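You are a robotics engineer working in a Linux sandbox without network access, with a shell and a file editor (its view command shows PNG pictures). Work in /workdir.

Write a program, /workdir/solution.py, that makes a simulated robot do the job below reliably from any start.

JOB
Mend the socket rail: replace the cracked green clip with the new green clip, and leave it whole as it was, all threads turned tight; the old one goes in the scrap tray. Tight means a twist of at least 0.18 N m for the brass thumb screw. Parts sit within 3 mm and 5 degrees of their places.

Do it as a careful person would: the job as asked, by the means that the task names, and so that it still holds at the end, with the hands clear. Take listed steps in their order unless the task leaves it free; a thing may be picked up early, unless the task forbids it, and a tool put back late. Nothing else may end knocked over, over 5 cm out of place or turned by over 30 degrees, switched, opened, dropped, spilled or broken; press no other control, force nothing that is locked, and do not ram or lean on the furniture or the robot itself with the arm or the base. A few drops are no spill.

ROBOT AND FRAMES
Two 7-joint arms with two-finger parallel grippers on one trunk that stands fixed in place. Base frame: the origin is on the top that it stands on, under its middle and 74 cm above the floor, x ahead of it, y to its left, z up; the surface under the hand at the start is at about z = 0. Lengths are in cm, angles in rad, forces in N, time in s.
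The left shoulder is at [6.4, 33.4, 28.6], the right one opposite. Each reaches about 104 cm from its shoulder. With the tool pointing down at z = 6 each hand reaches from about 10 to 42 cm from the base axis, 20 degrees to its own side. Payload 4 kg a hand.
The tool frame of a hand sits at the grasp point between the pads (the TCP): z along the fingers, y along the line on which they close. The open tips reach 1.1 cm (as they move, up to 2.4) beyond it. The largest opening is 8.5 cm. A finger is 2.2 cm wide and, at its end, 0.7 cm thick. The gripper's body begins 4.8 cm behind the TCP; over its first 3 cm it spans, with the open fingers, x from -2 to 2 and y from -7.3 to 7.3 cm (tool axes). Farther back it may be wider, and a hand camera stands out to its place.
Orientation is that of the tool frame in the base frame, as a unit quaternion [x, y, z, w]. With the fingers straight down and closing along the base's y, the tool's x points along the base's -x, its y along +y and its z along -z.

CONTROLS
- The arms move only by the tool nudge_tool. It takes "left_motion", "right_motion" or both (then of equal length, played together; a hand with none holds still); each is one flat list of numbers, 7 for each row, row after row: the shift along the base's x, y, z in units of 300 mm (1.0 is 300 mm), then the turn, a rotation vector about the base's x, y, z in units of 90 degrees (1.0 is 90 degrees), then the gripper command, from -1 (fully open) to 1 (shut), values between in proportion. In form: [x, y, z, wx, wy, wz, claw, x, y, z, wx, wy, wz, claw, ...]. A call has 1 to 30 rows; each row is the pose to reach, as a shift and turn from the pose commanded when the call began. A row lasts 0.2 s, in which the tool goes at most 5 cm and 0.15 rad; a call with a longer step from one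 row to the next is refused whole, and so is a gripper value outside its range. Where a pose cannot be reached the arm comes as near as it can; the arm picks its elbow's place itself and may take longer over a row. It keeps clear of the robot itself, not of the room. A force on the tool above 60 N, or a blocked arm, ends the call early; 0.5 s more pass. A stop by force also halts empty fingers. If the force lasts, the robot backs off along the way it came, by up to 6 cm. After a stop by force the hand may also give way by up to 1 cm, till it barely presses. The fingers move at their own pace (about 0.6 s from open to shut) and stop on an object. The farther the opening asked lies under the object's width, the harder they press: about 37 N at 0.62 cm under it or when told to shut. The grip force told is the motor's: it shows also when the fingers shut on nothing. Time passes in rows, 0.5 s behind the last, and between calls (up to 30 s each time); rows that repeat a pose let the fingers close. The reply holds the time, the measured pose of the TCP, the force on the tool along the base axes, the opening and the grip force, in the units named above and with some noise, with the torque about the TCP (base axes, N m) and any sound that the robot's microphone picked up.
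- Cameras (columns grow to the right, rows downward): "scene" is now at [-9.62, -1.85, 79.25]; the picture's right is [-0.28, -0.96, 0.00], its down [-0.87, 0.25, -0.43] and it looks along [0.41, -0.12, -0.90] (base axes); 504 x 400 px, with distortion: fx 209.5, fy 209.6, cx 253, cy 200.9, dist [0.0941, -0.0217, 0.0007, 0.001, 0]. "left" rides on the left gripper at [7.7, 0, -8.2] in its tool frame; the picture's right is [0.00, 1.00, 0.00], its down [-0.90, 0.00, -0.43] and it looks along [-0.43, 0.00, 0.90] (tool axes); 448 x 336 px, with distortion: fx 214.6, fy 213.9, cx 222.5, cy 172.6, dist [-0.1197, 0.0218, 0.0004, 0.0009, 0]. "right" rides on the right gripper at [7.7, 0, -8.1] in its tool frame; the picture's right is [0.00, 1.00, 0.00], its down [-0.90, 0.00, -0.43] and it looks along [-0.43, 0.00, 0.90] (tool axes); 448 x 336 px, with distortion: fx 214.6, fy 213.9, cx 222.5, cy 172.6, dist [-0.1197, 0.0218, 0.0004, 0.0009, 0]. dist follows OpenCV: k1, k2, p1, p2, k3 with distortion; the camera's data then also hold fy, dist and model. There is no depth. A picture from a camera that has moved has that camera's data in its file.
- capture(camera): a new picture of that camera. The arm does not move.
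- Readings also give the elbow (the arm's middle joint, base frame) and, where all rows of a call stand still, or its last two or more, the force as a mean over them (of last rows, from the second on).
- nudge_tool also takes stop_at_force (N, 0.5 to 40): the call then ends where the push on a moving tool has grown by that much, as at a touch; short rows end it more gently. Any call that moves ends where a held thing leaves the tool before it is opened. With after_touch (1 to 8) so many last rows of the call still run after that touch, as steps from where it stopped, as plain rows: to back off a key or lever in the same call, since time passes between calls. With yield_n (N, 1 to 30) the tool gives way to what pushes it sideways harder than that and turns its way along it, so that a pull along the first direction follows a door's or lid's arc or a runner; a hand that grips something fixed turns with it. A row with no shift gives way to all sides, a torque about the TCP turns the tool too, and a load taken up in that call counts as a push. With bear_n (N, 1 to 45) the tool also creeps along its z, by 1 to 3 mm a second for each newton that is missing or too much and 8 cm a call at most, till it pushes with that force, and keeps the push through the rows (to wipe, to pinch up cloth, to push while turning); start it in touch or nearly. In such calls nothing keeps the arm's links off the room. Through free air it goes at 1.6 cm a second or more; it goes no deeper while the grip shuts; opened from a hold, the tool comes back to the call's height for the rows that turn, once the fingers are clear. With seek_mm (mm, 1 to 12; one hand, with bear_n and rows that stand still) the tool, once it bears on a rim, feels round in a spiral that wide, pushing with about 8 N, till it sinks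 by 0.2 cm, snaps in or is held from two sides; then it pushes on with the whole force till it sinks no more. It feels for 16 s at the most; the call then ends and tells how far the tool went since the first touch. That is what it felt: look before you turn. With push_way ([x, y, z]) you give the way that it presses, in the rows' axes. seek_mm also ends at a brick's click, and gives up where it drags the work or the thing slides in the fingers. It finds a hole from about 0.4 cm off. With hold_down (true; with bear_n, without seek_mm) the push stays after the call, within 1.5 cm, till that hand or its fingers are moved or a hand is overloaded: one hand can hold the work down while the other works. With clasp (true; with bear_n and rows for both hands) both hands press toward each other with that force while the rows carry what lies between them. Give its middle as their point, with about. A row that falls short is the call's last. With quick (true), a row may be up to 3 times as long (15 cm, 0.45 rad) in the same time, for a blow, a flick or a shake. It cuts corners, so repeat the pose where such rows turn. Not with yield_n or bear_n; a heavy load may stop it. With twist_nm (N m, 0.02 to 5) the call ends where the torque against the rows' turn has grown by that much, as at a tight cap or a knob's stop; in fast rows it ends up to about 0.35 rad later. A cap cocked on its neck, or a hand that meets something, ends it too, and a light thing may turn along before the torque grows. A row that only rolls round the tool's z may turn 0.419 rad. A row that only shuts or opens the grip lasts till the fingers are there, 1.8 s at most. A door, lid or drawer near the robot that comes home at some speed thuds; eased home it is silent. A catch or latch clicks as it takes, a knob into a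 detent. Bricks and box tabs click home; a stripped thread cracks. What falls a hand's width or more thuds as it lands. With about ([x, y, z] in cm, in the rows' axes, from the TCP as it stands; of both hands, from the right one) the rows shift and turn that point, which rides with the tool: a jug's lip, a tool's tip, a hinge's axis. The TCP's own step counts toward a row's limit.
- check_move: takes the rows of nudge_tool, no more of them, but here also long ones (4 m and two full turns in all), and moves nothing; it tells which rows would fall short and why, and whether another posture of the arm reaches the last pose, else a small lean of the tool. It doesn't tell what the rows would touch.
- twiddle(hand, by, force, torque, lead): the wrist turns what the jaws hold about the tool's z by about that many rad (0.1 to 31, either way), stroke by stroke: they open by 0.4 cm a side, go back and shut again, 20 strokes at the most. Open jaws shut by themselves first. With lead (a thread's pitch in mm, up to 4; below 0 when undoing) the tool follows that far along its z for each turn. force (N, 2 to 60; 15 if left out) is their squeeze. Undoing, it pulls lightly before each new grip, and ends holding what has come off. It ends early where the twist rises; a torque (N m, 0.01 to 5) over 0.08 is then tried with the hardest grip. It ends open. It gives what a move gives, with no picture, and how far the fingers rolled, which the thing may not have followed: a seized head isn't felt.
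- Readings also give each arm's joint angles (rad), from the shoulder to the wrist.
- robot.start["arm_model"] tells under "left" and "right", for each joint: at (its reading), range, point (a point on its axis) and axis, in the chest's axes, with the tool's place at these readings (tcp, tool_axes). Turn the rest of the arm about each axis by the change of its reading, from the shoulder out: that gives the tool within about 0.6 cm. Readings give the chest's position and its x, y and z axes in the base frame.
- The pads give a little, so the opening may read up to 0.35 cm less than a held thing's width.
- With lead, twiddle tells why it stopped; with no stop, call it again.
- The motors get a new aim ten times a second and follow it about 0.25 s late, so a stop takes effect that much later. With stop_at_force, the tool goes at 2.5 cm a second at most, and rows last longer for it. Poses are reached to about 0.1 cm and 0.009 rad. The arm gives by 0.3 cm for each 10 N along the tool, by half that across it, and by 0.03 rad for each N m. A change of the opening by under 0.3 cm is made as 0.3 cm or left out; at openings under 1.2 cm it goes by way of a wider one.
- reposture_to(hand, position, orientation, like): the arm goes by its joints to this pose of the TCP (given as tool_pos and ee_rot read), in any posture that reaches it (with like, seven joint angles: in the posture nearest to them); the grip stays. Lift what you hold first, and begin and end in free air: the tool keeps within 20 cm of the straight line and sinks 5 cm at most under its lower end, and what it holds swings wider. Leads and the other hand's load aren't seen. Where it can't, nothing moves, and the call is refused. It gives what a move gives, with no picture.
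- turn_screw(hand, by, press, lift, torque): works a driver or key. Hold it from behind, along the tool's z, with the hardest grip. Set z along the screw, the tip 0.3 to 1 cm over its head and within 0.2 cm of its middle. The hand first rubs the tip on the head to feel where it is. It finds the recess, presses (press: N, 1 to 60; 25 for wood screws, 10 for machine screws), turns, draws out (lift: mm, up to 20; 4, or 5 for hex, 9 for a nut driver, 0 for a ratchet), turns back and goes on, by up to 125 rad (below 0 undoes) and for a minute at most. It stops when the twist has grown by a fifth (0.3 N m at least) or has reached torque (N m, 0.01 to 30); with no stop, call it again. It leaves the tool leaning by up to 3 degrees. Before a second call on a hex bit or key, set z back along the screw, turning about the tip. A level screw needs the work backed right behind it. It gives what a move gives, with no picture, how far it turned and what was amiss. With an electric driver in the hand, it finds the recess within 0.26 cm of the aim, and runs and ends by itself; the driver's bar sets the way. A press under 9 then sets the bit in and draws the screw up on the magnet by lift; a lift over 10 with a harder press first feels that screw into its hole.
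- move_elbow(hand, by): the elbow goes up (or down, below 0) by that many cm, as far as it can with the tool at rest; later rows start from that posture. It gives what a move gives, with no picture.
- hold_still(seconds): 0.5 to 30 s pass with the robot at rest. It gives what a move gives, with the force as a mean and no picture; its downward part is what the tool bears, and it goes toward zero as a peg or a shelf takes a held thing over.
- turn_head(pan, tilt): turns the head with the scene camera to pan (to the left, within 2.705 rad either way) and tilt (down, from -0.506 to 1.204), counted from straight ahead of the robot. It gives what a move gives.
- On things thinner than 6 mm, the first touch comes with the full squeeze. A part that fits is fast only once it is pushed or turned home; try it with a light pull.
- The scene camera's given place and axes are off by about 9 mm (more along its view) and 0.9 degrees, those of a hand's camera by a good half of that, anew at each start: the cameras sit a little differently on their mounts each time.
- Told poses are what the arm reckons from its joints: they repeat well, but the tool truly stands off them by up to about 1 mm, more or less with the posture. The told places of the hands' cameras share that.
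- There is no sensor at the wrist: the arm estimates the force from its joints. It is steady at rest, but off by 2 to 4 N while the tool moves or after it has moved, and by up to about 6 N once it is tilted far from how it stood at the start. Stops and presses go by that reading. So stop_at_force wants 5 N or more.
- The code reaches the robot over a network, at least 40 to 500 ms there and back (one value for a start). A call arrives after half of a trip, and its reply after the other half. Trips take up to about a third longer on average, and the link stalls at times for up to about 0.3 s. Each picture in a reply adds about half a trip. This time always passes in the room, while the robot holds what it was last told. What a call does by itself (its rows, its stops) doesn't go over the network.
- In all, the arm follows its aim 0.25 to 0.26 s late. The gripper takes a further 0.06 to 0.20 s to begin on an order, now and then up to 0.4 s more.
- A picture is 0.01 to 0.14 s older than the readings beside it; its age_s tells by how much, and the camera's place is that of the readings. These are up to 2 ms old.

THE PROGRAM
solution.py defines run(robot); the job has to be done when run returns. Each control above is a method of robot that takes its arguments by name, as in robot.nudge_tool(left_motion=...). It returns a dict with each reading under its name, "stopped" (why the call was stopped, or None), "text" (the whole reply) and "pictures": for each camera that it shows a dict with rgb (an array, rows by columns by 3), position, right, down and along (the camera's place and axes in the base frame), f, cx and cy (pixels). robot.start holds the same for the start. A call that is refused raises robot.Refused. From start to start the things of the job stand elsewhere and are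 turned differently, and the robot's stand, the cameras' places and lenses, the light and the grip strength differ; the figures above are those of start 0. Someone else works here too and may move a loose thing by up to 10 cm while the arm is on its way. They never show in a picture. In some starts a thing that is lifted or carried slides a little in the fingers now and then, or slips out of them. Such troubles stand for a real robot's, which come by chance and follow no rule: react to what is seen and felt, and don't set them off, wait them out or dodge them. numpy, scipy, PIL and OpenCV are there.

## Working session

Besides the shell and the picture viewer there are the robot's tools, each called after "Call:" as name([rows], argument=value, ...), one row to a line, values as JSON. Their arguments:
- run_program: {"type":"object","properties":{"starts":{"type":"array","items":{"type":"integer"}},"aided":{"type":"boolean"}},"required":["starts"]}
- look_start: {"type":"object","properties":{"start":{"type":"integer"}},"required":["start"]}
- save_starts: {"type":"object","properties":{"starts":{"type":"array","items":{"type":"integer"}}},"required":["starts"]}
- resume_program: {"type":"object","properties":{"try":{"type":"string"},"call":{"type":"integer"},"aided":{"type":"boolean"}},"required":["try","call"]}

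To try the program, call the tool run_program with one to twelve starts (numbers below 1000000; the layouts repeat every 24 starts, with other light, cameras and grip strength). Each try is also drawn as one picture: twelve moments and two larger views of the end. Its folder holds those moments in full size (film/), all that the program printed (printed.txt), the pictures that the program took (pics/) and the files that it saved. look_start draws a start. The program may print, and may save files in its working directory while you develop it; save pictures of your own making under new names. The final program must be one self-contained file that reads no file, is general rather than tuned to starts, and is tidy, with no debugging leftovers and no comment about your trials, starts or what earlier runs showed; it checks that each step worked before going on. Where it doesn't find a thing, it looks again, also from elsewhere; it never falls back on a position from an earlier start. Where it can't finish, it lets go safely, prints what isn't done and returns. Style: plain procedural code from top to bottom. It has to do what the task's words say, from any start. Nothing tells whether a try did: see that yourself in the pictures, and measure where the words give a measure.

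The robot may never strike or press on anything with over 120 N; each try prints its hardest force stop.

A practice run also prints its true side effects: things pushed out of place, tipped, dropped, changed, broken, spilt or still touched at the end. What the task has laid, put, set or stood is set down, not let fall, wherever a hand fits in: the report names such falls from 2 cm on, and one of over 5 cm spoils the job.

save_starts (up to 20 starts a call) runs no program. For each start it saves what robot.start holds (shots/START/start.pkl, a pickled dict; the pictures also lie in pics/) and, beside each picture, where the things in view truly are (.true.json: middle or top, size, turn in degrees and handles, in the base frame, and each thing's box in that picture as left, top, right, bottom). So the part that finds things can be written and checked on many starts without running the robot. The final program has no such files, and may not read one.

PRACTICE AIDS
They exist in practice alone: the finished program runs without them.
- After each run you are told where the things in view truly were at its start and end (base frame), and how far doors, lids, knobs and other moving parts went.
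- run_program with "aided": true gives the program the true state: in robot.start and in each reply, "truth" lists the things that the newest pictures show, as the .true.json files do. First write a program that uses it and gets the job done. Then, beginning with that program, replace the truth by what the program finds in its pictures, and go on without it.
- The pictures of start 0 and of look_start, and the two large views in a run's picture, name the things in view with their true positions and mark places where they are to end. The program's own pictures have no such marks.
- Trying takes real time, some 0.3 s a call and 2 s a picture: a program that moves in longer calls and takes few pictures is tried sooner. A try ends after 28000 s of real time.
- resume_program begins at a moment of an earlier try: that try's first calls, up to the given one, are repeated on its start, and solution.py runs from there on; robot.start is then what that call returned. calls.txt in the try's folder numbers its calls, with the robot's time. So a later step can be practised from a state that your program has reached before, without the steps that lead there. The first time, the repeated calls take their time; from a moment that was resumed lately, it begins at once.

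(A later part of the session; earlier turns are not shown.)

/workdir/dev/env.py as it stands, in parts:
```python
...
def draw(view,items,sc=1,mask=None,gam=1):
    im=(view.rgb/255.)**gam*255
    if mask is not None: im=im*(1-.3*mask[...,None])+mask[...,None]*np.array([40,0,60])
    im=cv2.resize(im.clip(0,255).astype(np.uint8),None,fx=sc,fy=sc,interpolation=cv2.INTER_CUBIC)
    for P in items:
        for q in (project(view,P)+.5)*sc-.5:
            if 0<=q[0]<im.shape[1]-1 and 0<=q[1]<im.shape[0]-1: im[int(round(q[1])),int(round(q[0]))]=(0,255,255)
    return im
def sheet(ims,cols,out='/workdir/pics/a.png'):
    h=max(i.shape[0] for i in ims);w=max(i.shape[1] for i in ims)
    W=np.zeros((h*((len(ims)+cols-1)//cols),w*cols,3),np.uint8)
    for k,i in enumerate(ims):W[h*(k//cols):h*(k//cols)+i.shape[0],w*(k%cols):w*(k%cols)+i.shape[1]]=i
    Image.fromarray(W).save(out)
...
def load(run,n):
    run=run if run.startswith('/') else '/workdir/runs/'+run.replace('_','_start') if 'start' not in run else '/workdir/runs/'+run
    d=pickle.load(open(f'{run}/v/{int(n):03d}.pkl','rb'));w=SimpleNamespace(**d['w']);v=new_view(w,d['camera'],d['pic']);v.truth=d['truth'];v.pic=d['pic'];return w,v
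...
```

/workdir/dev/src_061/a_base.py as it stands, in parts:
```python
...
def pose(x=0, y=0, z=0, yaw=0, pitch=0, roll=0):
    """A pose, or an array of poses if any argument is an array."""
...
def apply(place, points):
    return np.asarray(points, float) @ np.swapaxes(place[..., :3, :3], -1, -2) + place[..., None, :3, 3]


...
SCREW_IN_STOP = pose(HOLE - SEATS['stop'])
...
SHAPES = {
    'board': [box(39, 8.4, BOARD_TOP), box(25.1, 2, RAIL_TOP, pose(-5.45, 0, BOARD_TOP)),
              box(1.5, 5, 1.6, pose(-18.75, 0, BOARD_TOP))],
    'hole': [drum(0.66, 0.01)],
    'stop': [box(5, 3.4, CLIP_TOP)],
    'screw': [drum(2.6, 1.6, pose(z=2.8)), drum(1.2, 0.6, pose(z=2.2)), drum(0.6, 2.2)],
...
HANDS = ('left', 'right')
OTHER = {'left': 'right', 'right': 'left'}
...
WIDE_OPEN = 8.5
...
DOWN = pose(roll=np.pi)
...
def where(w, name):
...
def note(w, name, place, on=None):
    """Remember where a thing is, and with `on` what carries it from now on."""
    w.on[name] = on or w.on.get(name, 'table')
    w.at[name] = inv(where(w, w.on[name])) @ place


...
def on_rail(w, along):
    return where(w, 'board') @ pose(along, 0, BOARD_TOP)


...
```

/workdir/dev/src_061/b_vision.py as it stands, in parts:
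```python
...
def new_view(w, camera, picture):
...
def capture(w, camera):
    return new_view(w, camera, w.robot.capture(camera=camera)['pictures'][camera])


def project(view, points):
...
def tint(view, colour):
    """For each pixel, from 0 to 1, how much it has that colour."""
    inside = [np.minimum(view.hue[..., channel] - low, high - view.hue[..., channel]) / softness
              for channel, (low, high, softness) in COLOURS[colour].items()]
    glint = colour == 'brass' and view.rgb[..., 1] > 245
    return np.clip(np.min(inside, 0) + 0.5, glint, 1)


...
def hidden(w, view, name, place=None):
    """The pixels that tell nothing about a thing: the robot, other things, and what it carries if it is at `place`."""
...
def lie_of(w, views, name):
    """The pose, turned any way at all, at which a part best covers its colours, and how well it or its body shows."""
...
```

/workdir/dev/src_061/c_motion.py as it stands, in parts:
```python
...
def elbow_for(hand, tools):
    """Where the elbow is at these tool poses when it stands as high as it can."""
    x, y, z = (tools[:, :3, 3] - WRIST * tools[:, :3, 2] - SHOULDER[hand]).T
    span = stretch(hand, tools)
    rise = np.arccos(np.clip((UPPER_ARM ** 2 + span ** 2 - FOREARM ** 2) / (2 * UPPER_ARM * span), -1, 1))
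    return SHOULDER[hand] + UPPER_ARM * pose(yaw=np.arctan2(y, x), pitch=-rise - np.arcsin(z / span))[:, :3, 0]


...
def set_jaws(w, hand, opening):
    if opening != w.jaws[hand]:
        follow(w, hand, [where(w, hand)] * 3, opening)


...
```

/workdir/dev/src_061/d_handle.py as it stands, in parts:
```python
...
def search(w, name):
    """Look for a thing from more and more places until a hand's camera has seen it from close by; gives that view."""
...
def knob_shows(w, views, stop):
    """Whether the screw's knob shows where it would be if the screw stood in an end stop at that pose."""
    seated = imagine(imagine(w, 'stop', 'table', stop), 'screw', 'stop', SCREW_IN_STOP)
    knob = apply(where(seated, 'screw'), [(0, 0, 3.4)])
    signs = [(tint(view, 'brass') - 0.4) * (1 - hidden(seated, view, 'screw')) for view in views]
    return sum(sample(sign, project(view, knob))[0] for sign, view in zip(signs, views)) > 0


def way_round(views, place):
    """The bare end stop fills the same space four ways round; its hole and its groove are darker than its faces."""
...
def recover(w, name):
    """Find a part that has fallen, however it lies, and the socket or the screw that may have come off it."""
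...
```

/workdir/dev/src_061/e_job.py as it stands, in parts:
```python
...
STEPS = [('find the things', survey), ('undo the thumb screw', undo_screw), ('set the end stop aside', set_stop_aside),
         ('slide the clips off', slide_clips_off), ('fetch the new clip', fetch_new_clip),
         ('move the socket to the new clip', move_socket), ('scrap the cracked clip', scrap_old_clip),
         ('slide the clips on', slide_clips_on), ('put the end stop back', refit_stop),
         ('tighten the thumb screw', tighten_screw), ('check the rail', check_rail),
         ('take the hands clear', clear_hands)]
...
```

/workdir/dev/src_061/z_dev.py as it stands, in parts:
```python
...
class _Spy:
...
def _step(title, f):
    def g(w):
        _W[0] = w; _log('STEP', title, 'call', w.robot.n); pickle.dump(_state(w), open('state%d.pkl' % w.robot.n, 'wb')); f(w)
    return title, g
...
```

View /workdir/pics/a.png

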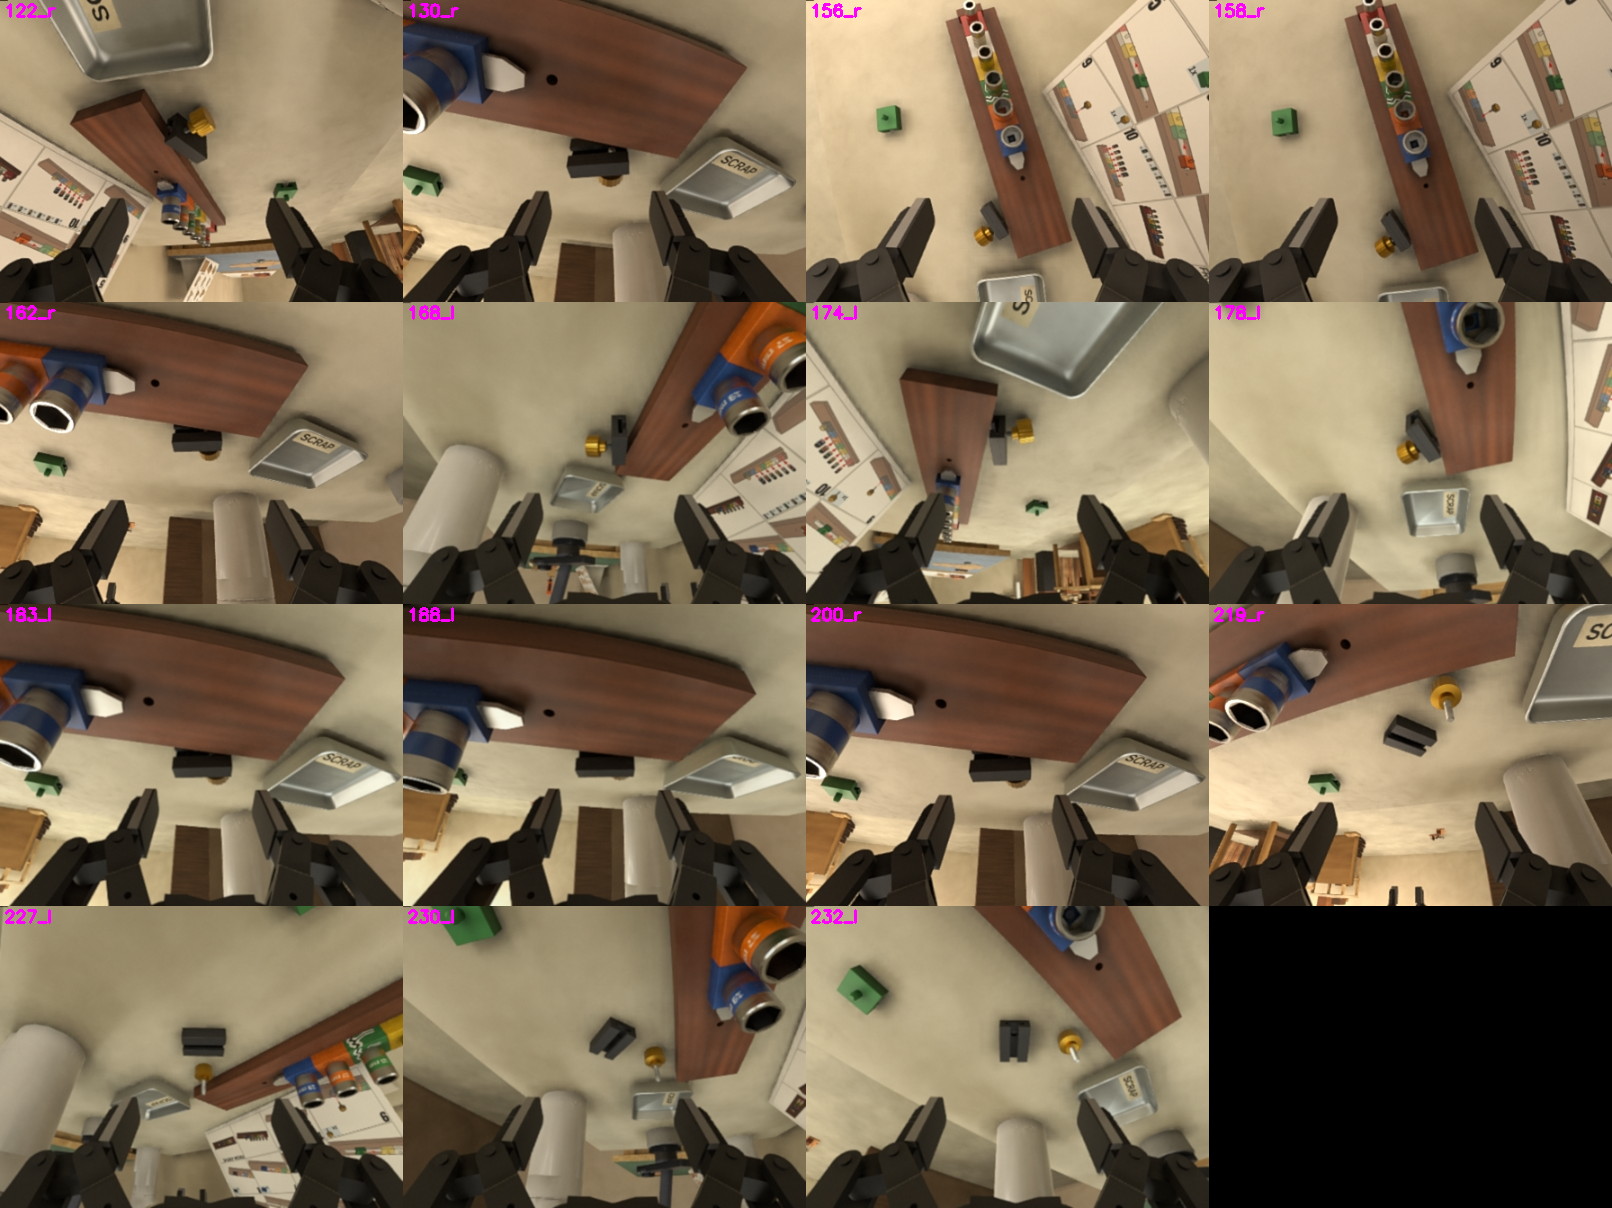

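```bash
cd /workdir && cat mk.sh && cat src/z_dev.py && cat dev/xdrop.py dev/xdrop_steps.py && cat dev/env.py && cat dev/ed.py && cat dev/lg.sh
```

```text
cat src/[a-z]_*.py > solution.py; [ -n "$1" ] && echo "$1" >> solution.py; python -m py_compile solution.py


# ================= DEV HOOKS (logging only) =================
import pickle, os, sys, traceback, time
_LOG = open('log.txt', 'w', buffering=1); _N = [0]; _T = {}; _W = [None]
_TN = {'board': 'socket rail board', 'cracked': 'cracked green clip', 'new': 'green clip', 'stop': 'end stop', 'screw': 'brass thumb screw',
       **{c: c + ' clip' for c in ('red', 'white', 'yellow', 'orange', 'blue')}, **{c + ' socket': c + '-banded socket' for c in SOCKETS}}
def _log(*a):
    print('%6.1f' % (_W[0].told['t'] if _W[0] else 0), *a, file=_LOG)
def _r(v, n=2):
    return np.round(np.asarray(v, float), n).tolist()
def _err(w, name):
    if name not in w.on: return ''
    P = where(w, name); rel = inv(where(w, 'board')) @ P if 'board' in w.on and name != 'board' else P
    s = 'at %s y%.1f' % (_r(rel[:3, 3]), np.degrees(yaw_of(rel))) + (' lean%.0f' % np.degrees(lean_of(P)) if lean_of(P) > .01 else '')
    t = _T.get(_TN.get(name))
    if t:
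        c = corners(w, name); m = P[:3, 3] + P[:3, 2] * max(x.corners[:, 2].max() for x in SHAPES[name]) / 2
        s += ' ERR %s dz %.2f dyaw %.1f tilt %s' % (_r(m[:2] - t['centre'][:2]), c[:, 2].min() - t['foot_top_z'][0], (np.degrees(yaw_of(P)) - t['yaw'] + 90) % 180 - 90, t['tilt'])
    return s
def _swing(told, h):
    T = where(SimpleNamespace(told=told), h); a = T[:3, 3] - WRIST * T[:3, 2] - SHOULDER[h]; a /= norm(a)
    e = np.array(told[h + '_elbow']) - SHOULDER[h]; s = np.cross([0, 0, 1], a); s /= norm(s)
    return np.degrees(np.arctan2(e @ s, e @ np.cross(a, s)))
class _Spy:
    def __init__(s, r): s.r = r; s.start = r.start; s.Refused = r.Refused; s.n = 0
    def __getattr__(s, k):
        def call(**a):
            out = getattr(s.r, k)(**a); s.n += 1
            if k == 'capture':
                t = out.get('truth') or []
                _T.clear(); _T.update({x['name']: x for x in (t.get('things', t) if isinstance(t, dict) else t)})
                s.pic = out['pictures'][a['camera']]
                return out
            h = a.get('hand') or ('left' if 'left_motion' in a else 'right')
            extra = [x for x in out['text'].split('\n') if not x.startswith(('left_', 'right_', 't:', 'chest', 'head', 'truth', 'left joints allow', 'right joints allow'))]
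            who = [f.name for f in traceback.extract_stack()[-7:-1] if f.name not in ('follow', 'wrapped', 'glide')][-2:]
            if h + '_tool_pos' in out:
                print('%6.1f' % out['t'], '   #%d' % s.n, k[:5], h[0], '/'.join(who), _r(out[h + '_tool_pos']), 'f', _r(out[h + '_ft_force'], 1), 'w', out[h + '_gripper_width'], out[h + '_grip_force'],
                  'sw%.0f' % _swing(out, h), 'q7 %.2f' % out[h + '_joint angles'][6], ('STOP ' + out['stopped']) if out['stopped'] else '', ('!! ' + str(extra)) if extra else '', file=_LOG)
            return out
        return call
def _wrap(name, before=None, after=None):
    f = globals().get(name)
    if f is None: return
    def wrapped(w, *a, **k):
        _W[0] = w
        if before: before(w, *a, **k)
        r = f(w, *a, **k)
        if after: after(r, w, *a, **k)
        return r
    globals()[name] = wrapped
def _state(w):
    d = {k: v for k, v in vars(w).items() if k != 'robot'}; d['told'] = {k: v for k, v in w.told.items() if k != 'pictures'}
    return d
def _cap(r, w, camera):
    _N[0] += 1; os.makedirs('v', exist_ok=True)
    pickle.dump(dict(w=_state(w), pic=dict(w.robot.pic), camera=camera, truth=dict(_T), call=w.robot.n), open('v/%03d.pkl' % _N[0], 'wb'))
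_wrap('capture', None, _cap)
def _extra(r, w, hand, opening):
    if w.told[hand + '_grip_force'] > 8: capture(w, hand); _log('  inhand v%d' % _N[0])
_wrap('set_jaws', None, _extra)
_SUP = []
_wrap('fit', None, lambda r, w, *a, **k: _SUP.append(round(float(r[1]), 2)))
_wrap('see', lambda *a, **k: _SUP.clear(), lambda r, w, view, name, *a, **k: _log('  see v%d' % _N[0], view.camera[0], name, 'ok' if r else 'MISS', _SUP, _err(w, name)))
_wrap('calibrate', None, lambda r, w, hand, *a: _log('calibrate', hand, r, _r(w.trim[hand][:3, 3]), _r(np.degrees(Rotation.from_matrix(w.trim[hand][:3, :3]).as_rotvec()))))
_wrap('route', None, lambda r, w, hand, *a: r is None and _log('NOROUTE', hand))
_wrap('follow', None, lambda r, w, hand, tools, *a, **k: (not r or apart(where(w, hand), tools[-1])[0] > .15) and _log('SHORT' if not r else 'off', _r(apart(where(w, hand), tools[-1]), 3)))
_wrap('approach', None, lambda r, w, name, *a, **k: _log('approach', name, r and (r.hand, round(np.degrees(yaw_of(r.grasp))), round(np.degrees(np.arcsin(r.grasp[2, 0]))))))
_wrap('holding', None, lambda r, w, grip: r or _log('NOTHELD', grip.name, w.told[grip.hand + '_gripper_width']))
def _lie(r, w, views, name):
    P = r[0]; t = _T.get(_TN[name]); m = P[:3, 3] + P[:3, 2] * max(x.corners[:, 2].max() for x in SHAPES[name]) / 2
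    _log('LIE v%d' % _N[0], name, 'score %.3f' % r[1], _r(m), 'lean %.0f yaw %.0f' % (np.degrees(lean_of(P)), np.degrees(yaw_of(P))), 'TRUE', t and (t['centre'], t['tilt'], t['yaw']))
_wrap('lie_of', None, _lie)
for _n in ('search', 'carry', 'slide', 'recover'):
    _wrap(_n, lambda w, name, *a, _n=_n, **k: _log(_n.upper(), name))
def _step(title, f):
    def g(w):
        _W[0] = w; _log('STEP', title, 'call', w.robot.n); pickle.dump(_state(w), open('state%d.pkl' % w.robot.n, 'wb')); f(w)
    return title, g
STEPS = [_step(*s) for s in STEPS]
_run = run
def run(robot):
    try:
        if robot.start['t'] > 1:
            import glob
            for f in sorted(glob.glob('/workdir/runs/*/state*.pkl'))[::-1]:
                d = pickle.load(open(f, 'rb'))
                if abs(d['told']['t'] - robot.start['t']) < 8 and all(norm(np.subtract(d['told'][h + '_tool_pos'], robot.start[h + '_tool_pos'])) < .3 for h in HANDS): break
            else: print('no state'); return
            title = [l for l in open(os.path.dirname(f) + '/log.txt') if 'STEP' in l and l.split()[-1] == f.split('state')[-1][:-4]][0]
            k = [t in title for t, _ in STEPS].index(True); d.pop('told')
            STEPS[:k] = [('load', lambda w: vars(w).update(d))]
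        _run(_Spy(robot))
    except Exception: print(traceback.format_exc()[-900:])
# practice only: open the fingers in mid-carry at given board-frame spots, to exercise the recovery
_travel=travel
def travel(w,hand,goal,opening=None):
    held=[n for n in w.on if w.on[n]==hand]
    if held and DROPS.get(held[0]):
        x,y=DROPS[held[0]].pop(0);p=apply(where(w,'board'),[(x,y,0)])[0];T=where(w,hand)
        up=max(0,goal[2,3]-T[2,3]);glide(w,hand,pose(z=up)@T)
        glide(w,hand,pose(*(p-where(w,held[0])[:3,3])[:2])@where(w,hand));j=w.jaws[hand]
        set_jaws(w,hand,j+1.8);glide(w,hand,pose(z=1.5)@where(w,hand));set_jaws(w,hand,j);_log('DROPPED',held[0]);return False
    return _travel(w,hand,goal,opening)
_R=np.random.default_rng();DROPS={}
def _arm(w): DROPS['stop']=[(_R.uniform(12,18),np.sign((inv(where(w,'board'))@free_places(w,'stop',on_rail(w,17)[:3,3])[0][0])[1,3])*_R.uniform(3.2,5.6))];_log('DROPPED at',_r(DROPS['stop']))
STEPS[2:]=[('a',_arm),STEPS[2],('a',_arm),STEPS[8],('a',_arm),STEPS[2],('a',_arm),STEPS[8]]
import sys,pickle,json,time,glob
from PIL import Image
for f in sorted(glob.glob('/workdir/src/[a-y]*.py')): exec(compile(open(f).read(),f,'exec'))
def world(start):
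    return SimpleNamespace(told=start,on={},at={},trim={c:np.eye(4) for c in HANDS+('scene',)})
def start_of(s): return pickle.load(open(f'/workdir/shots/{s}/start.pkl','rb'))
def truth_of(s): return {t['name']:t for t in json.load(open(f'/workdir/shots/{s}/pics/000_scene.true.json'))['things']}
def draw(view,items,sc=1,mask=None,gam=1):
    im=(view.rgb/255.)**gam*255
    if mask is not None: im=im*(1-.3*mask[...,None])+mask[...,None]*np.array([40,0,60])
    im=cv2.resize(im.clip(0,255).astype(np.uint8),None,fx=sc,fy=sc,interpolation=cv2.INTER_CUBIC)
    for P in items:
        for q in (project(view,P)+.5)*sc-.5:
            if 0<=q[0]<im.shape[1]-1 and 0<=q[1]<im.shape[0]-1: im[int(round(q[1])),int(round(q[0]))]=(0,255,255)
    return im
def sheet(ims,cols,out='/workdir/pics/a.png'):
    h=max(i.shape[0] for i in ims);w=max(i.shape[1] for i in ims)
    W=np.zeros((h*((len(ims)+cols-1)//cols),w*cols,3),np.uint8)
    for k,i in enumerate(ims):W[h*(k//cols):h*(k//cols)+i.shape[0],w*(k%cols):w*(k%cols)+i.shape[1]]=i
    Image.fromarray(W).save(out)
def xyz(T): return None if T is None else [round(float(v),2) for v in (*T[:3,3],np.degrees(yaw_of(T)))]
def six(T): return np.r_[T[:3,3],np.degrees(Rotation.from_matrix(T[:3,:3]).as_rotvec())].round(2)
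np.set_printoptions(suppress=True,linewidth=170)
def load(run,n):
    run=run if run.startswith('/') else '/workdir/runs/'+run.replace('_','_start') if 'start' not in run else '/workdir/runs/'+run
    d=pickle.load(open(f'{run}/v/{int(n):03d}.pkl','rb'));w=SimpleNamespace(**d['w']);v=new_view(w,d['camera'],d['pic']);v.truth=d['truth'];v.pic=d['pic'];return w,v
def zoom(w,v,name,P,size=760,radius=3,pad=14,both=True):
    pts=apply(P,outline(w,v,name,P));px=project(v,pts[:,0]);ok=(px>0).all(1)&(px<v.rgb.shape[1::-1]).all(1)
    lo=np.maximum(px[ok].min(0)-pad,0).astype(int);hi=np.minimum(px[ok].max(0)+pad,v.rgb.shape[1::-1]).astype(int);sc=max(1,int(size/(hi-lo).max()))
    t=tint(v,COLOUR_OF[name]);e,_,sh,fo=edges(v,t,hidden(w,v,name),pts,radius)[:4];out=[]
    for im in ((v.rgb/255)**.75*255,np.dstack([t*200]*3))[:1+both]:
        im=cv2.resize(im[lo[1]:hi[1],lo[0]:hi[0]].astype(np.uint8),None,fx=sc,fy=sc,interpolation=cv2.INTER_CUBIC)
        for Q,c in ((px[sh],(0,255,255)),(e[fo&sh],(255,0,255))):
            for q in (Q-lo+.5)*sc-.5: cv2.circle(im,(int(round(q[0])),int(round(q[1]))),1,c,-1)
        out.append(im)
    return out
def sub(f,*pairs):
    f='/workdir/src/'+[n for n in __import__('os').listdir('/workdir/src') if n.startswith(f)][0];s=open(f).read()
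    for a,b in zip(pairs[::2],pairs[1::2]):
        assert s.count(a)==1,(s.count(a),a);s=s.replace(a,b)
    open(f,'w').write(s)
def redef(f,name,text):
    import re
    f='/workdir/src/'+[n for n in __import__('os').listdir('/workdir/src') if n.startswith(f)][0];s=open(f).read()
    m=re.search(r'^def '+name+r'\(.*?(?=\n\n\n|\Z)',s,re.S|re.M);assert m,name
    rest=s[m.end():]
    s=s[:m.start()]+text.strip('\n')+(rest or '\n') if text else s[:m.start()-3]+(rest or '\n');open(f,'w').write(s)
for s in "$@"; do echo == $s; sed -n '/STEP set the end/,$p' runs/${s/_/_start}/log.txt | grep -E 'LIE|WAY|KNOB True|MESSED|DROPPED|approach [a-z]|NOTHELD|STOP ' | sed 's/ f \[.*STOP stopped in row//; s/(right hand): //; s/(left hand): //; s/the force on the tool.*/force/; s/ yaw -*[0-9]* TRUE/ T/; s/^ *[0-9.]* *//; s/LIE //; s/score //; s/approach //; s/nudge //' | sed -E 's/ \[[^]]*\] lean/ l/g; s/T \(\[[^]]*\],/T(/g; s/.right., /R/; s/.left., /L/' | cut -c1-95 | uniq | paste -sd'|' ; done
```

```bash
cd /workdir && cat > dev/x616.py <<'EOF'
# practice only: take up a resumed moment in which the end stop has fallen
def _fallen(w):
    note(w,'stop',on_rail(w,14)@pose(y=-6),'table');recover(w,'stop')
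def _open(w):
    for h in HANDS:
        w.jaws[h]=w.told[h+'_gripper_width'];set_jaws(w,h,WIDE_OPEN)
    w.told['pictures']={h:w.robot.capture(camera=h)['pictures'][h] for h in HANDS}
STEPS[:]=[_step('open',_open),STEPS[0],_step('set the end fallen',_fallen),STEPS[2]]
def run(robot):
    try: _run(_Spy(robot))
    except Exception: print(traceback.format_exc()[-900:])
EOF
cat > solution.py <<'EOF'
def run(robot):
    print(robot.start['text'][:1500])
    for c in ('right','scene'): r=robot.capture(camera=c)
    print([t for t in (r['truth']['things'] if isinstance(r['truth'],dict) else r['truth']) if 'stop' in t['name'] or 'screw' in t['name']])
EOF
```

```text
(no output)
```

Call:
resume_program(try="062_start616", call=120, aided=true)

```text
start 616: the program ran to its end; ended at 396 s after 2 calls; force stops 0; side effects: sr stop is still touched; picture: runs/063_start616/film.png
truly, at the start (base frame, cm): socket rail board middle [42.0, 34.4, 1.9], turned -133.0 degrees; red clip middle [52.9, 46.2, 3.6], turned -133.0 degrees; red-banded socket middle [52.9, 46.2, 5.6], turned -133.0 degrees; white clip middle [50.3, 43.4, 3.6], turned -133.0 degrees; white-banded socket middle [50.3, 43.4, 5.6], turned -133.0 degrees; yellow clip middle [47.7, 40.6, 3.6], turned -133.0 degrees; yellow-banded socket middle [47.7, 40.6, 5.6], turned -133.0 degrees; green clip middle [33.6, 51.3, 1.4], turned -142.0 degrees; green-banded socket middle [45.1, 37.8, 5.6], turned -133.0 degrees; orange clip middle [42.5, 35.0, 3.6], turned -133.0 degrees; orange-banded socket middle [42.5, 35.0, 5.6], turned -133.0 degrees; blue clip middle [40.0, 32.2, 3.6], turned -133.0 degrees; blue-banded socket middle [40.0, 32.2, 5.6], turned -133.0 degrees; end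 stop middle [36.9, 28.9, 3.0], turned -133.0 degrees; brass thumb screw middle [36.2, 28.1, 3.8], turned -133.0 degrees; cracked green clip middle [45.1, 37.8, 3.6], turned -133.0 degrees
truly, at the end (base frame, cm): socket rail board middle [41.9, 34.3, 1.9], turned -133.0 degrees; red clip middle [52.9, 46.1, 3.6], turned -133.0 degrees; red-banded socket middle [52.9, 46.1, 5.6], turned -133.0 degrees; white clip middle [50.3, 43.3, 3.6], turned -133.0 degrees; white-banded socket middle [50.3, 43.3, 5.6], turned -133.0 degrees; yellow clip middle [47.7, 40.6, 3.6], turned -133.0 degrees; yellow-banded socket middle [47.7, 40.6, 5.6], turned -133.0 degrees; green clip middle [33.6, 51.3, 1.4], turned -142.0 degrees; green-banded socket middle [45.1, 37.8, 5.6], turned -133.0 degrees; orange clip middle [42.5, 35.0, 3.6], turned -133.0 degrees; orange-banded socket middle [42.5, 35.0, 5.6], turned -133.0 degrees; blue clip middle [39.9, 32.2, 3.6], turned -133.0 degrees; blue-banded socket middle [39.9, 32.2, 5.6], turned -133.0 degrees; end stop middle [22.8, 35.6, 3.2], turned 48.0 degrees; brass thumb screw middle [23.8, 36.3, 2.4], turned -56.0 degrees; cracked green clip middle [45.1, 37.8, 3.6], turned -133.0 degrees
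t: 395.6
left_tool_pos: [8.57, 68.84, 15.97]
left_ee_rot: [0.731, 0.682, -0.001, 0.001]
left_ft_force: [1.1, 1.3, -0.9]
left_wrist_torque: [-0.02, 0.11, -0.01]
left_gripper_width: 8.52
left_grip_force: 0.0
left_joint angles: [-1.089, 0.339, 0.531, 2.026, -0.23, 0.834, 0.25]
left_elbow: [12.1, 46.0, 68.19]
right_tool_pos: [23.87, 34.7, 3.55]
right_ee_rot: [0.334, 0.858, 0.14, -0.366]
right_ft_force: [3.0, 1.0, 0.2]
right_wrist_torque: [0.41, 0.38, 0.2]
right_gripper_width: 5.0
right_grip_force: 36.4
right_joint angles: [0.829, 1.21, -0.377, 1.084, -0.604, 0.864, 1.847]
right_elbow: [33.0, -4.41, 43.7]
right joints allow a turn about the tool's z of: [5.061, -2.094]
chest position: [0.0, 0.01, 28.58]
chest axes: [[1.0, 0.0, 0.0], [0.0, 1.0, 0.0], [0.0, 0.0, 1.0]]
head pan, tilt: [0.478, 0.925]
stopped in row 4 (right hand): the force on the tool changed by as much as was asked; the commanded pose now lies on the row's line, as far along as the tool got
[{'name': 'end stop', 'centre': [22.8, 35.6, 3.2], 'size': [5.0, 3.4, 1.6], 'yaw': 48.0, 'tilt': 167, 'foot_top_z': [2.0, 4.4]}, {'name': 'brass thumb screw', 'centre': [23.8, 36.3, 2.4], 'size': [2.6, 2.6, 4.4], 'yaw': -56.0, 'tilt': 170, 'foot_top_z': [0.0, 4.8]}]
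```

```bash
cd /workdir && bash mk.sh "$(cat dev/x616.py)" && cat runs/062_start616/pics/089_left.json | head -c 900
```

```text
{"position": [35.33, 43.1, 15.97], "right": [0.8665, -0.4992, -0.0022], "down": [-0.2894, -0.5061, 0.8124], "along": [-0.4067, -0.7033, -0.5831], "f": 214.6, "cx": 222.5, "cy": 172.6, "fy": 213.9, "dist": [-0.1197, 0.0218, 0.0004, 0.0009, 0], "model": "radial", "age_s": 0.028}
```

Call:
resume_program(try="062_start616", call=72, aided=true)

```text
start 616: the program ran to its end; ended at 563 s after 143 calls; force stops 0; side effects: none; picture: runs/064_start616/film.png
truly, at the start (base frame, cm): socket rail board middle [42.0, 34.4, 1.9], turned -133.0 degrees; red clip middle [52.9, 46.2, 3.6], turned -133.0 degrees; red-banded socket middle [52.9, 46.2, 5.6], turned -133.0 degrees; white clip middle [50.3, 43.4, 3.6], turned -133.0 degrees; white-banded socket middle [50.3, 43.4, 5.6], turned -133.0 degrees; yellow clip middle [47.7, 40.6, 3.6], turned -133.0 degrees; yellow-banded socket middle [47.7, 40.6, 5.6], turned -133.0 degrees; green clip middle [33.6, 51.3, 1.4], turned -142.0 degrees; green-banded socket middle [45.1, 37.8, 5.6], turned -133.0 degrees; orange clip middle [42.5, 35.0, 3.6], turned -133.0 degrees; orange-banded socket middle [42.5, 35.0, 5.6], turned -133.0 degrees; blue clip middle [40.0, 32.2, 3.6], turned -133.0 degrees; blue-banded socket middle [40.0, 32.2, 5.6], turned -133.0 degrees; end stop middle [36.9, 28.9, 3.0], turned -133.0 degrees; brass thumb screw middle [36.2, 28.1, 3.8], turned -133.0 degrees; cracked green clip middle [45.1, 37.8, 3.6], turned -133.0 degrees
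truly, at the end (base frame, cm): socket rail board middle [42.0, 34.3, 1.9], turned -133.0 degrees; red clip middle [52.9, 46.1, 3.6], turned -133.0 degrees; red-banded socket middle [52.9, 46.1, 5.6], turned -133.0 degrees; white clip middle [50.3, 43.3, 3.6], turned -133.0 degrees; white-banded socket middle [50.3, 43.3, 5.6], turned -133.0 degrees; yellow clip middle [47.7, 40.5, 3.6], turned -133.0 degrees; green clip middle [33.6, 51.3, 1.4], turned -142.0 degrees; orange clip middle [42.5, 35.0, 3.6], turned -133.0 degrees; orange-banded socket middle [42.5, 35.0, 5.6], turned -133.0 degrees; blue clip middle [40.0, 32.2, 3.6], turned -133.0 degrees; blue-banded socket middle [40.0, 32.2, 5.6], turned -133.0 degrees; end stop middle [25.4, 29.1, 0.8], turned -132.0 degrees; brass thumb screw middle [24.7, 28.3, 2.2], turned -59.0 degrees; cracked green clip middle [45.1, 37.7, 3.6], turned -133.0 degrees; scrap tray top [17.5, 18.7, 0.4], turned -143.0 degrees; scrap tray middle [17.5, 18.7, 1.3], turned -143.0 degrees
The socket rail is mended.
```

```bash
cd /workdir; grep -E 'LIE|approach [a-z]|RECOVER|CARRY|STOP|NOTHELD|calibrate' runs/064_start616/log.txt | cut -c1-200
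cat > dev/t616.py <<'EOF'
exec(open('/workdir/dev/env.py').read())
import re
n=int(re.search(r'LIE v(\d+)',open('/workdir/runs/064_start616/log.txt').read())[1])
w,v=load('064_616',n);print({k:(t['centre'],t['tilt'],t['yaw']) for k,t in v.truth.items() if 'stop' in k or 'screw' in k})
def view_of(k):
    f=glob.glob('/workdir/runs/062_start616/pics/%03d_*.png'%k)[0];p=json.load(open(f[:-3]+'json'));p['rgb']=np.array(Image.open(f).convert('RGB'));c=f.split('_')[-1][:-4]
    return new_view(w,c,p)
cam=inv(where(w,v.camera))@v.eye
ims=[]
for ks in ((89,92,96,100),(104,107,111,122),(162,168,174,178)):
    vs=[view_of(k) for k in ks];T=vs[-1].eye@inv(cam);h=vs[-1].camera
    w.told=dict(w.told);w.told[h+'_tool_pos']=T[:3,3];w.told[h+'_ee_rot']=Rotation.from_matrix(T[:3,:3]).as_quat();w.told[h+'_elbow']=elbow_for(h,T[None])[0]
    o=OTHER[h];T=pose(8,68 if o=='left' else -68,16)@DOWN;w.told[o+'_tool_pos']=T[:3,3];w.told[o+'_ee_rot']=Rotation.from_matrix(T[:3,:3]).as_quat();w.told[o+'_elbow']=elbow_for(o,T[None])[0]
    P,s=lie_of(w,vs,'stop');print(ks,P[:3,3].round(1),P[:3,2].round(2),round(s,3),knob_shows(w,vs,P),way_round(vs,P)[:3,2].round(2))
    for x in vs:
        c=project(x,P[:3,3][None])[0].astype(int);im=draw(x,[apply(P,SHAPES['stop'][0].corners),apply(P@SCREW_IN_STOP,[(0,0,3.4)])],3)
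        t=cv2.resize((np.dstack([tint(x,'brass'),tint(x,'grey'),hidden(w,x,'stop')])*255).astype(np.uint8),None,fx=3,fy=3)
        ims.append(np.hstack([q[3*(c[1]-33):3*(c[1]+40),3*(c[0]-36):3*(c[0]+36)] for q in (im,t)]))
sheet(ims,4)
EOF
python dev/t616.py
```

```text
 308.4 calibrate right True [0.2, -0.2, 0.21] [0.28, 0.18, -0.06]
 318.4 calibrate left True [-0.31, -0.15, -0.35] [-0.3, -0.06, -0.8]
 340.8 RECOVER stop
 373.0 LIE v13 stop score 0.024 [28.37, 28.79, 1.61] lean 89 yaw -114 TRUE ([28.5, 29.0, 1.7], 90, -111.0)
 373.0 CARRY stop
 394.5 approach stop ('left', -90, -86)
 409.3 RECOVER stop
 444.1 LIE v20 stop score 0.035 [25.46, 28.77, 1.75] lean 83 yaw -34 TRUE ([25.4, 28.9, 1.7], 90, -36.0)
 468.8    #93 nudge r take/approach [24.89, 28.1, 3.55] f [-0.8, -0.2, -0.2] w 6.32 0.0 sw12 q7 -0.45 STOP stopped in row 13 (right hand): the force on the tool changed by as much as was asked; the co
 479.2 approach stop ('right', 90, -60)
 496.1 RECOVER stop
 520.4 LIE v28 stop score 0.036 [24.79, 28.68, 0.92] lean 13 yaw -133 TRUE ([25.0, 29.1, 0.8], 0, -136.0)
 549.5 approach stop ('right', 180, 0)
{'end stop': ([28.5, 29.0, 1.7], 90, -111.0), 'brass thumb screw': ([26.9, 28.6, 1.5], 97, 85.0)}
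(89, 92, 96, 100) [29.1 28.4  1.6] [-0.92  0.39  0.01] 0.025 True [ 0.92 -0.39 -0.01]
(104, 107, 111, 122) [29.2 28.6  1.6] [-0.92  0.39  0.01] 0.033 True [ 0.92 -0.39 -0.01]
(162, 168, 174, 178) [29.4 28.   1.6] [-0.85  0.53 -0.01] 0.038 True [ 0.85 -0.53  0.01]
```

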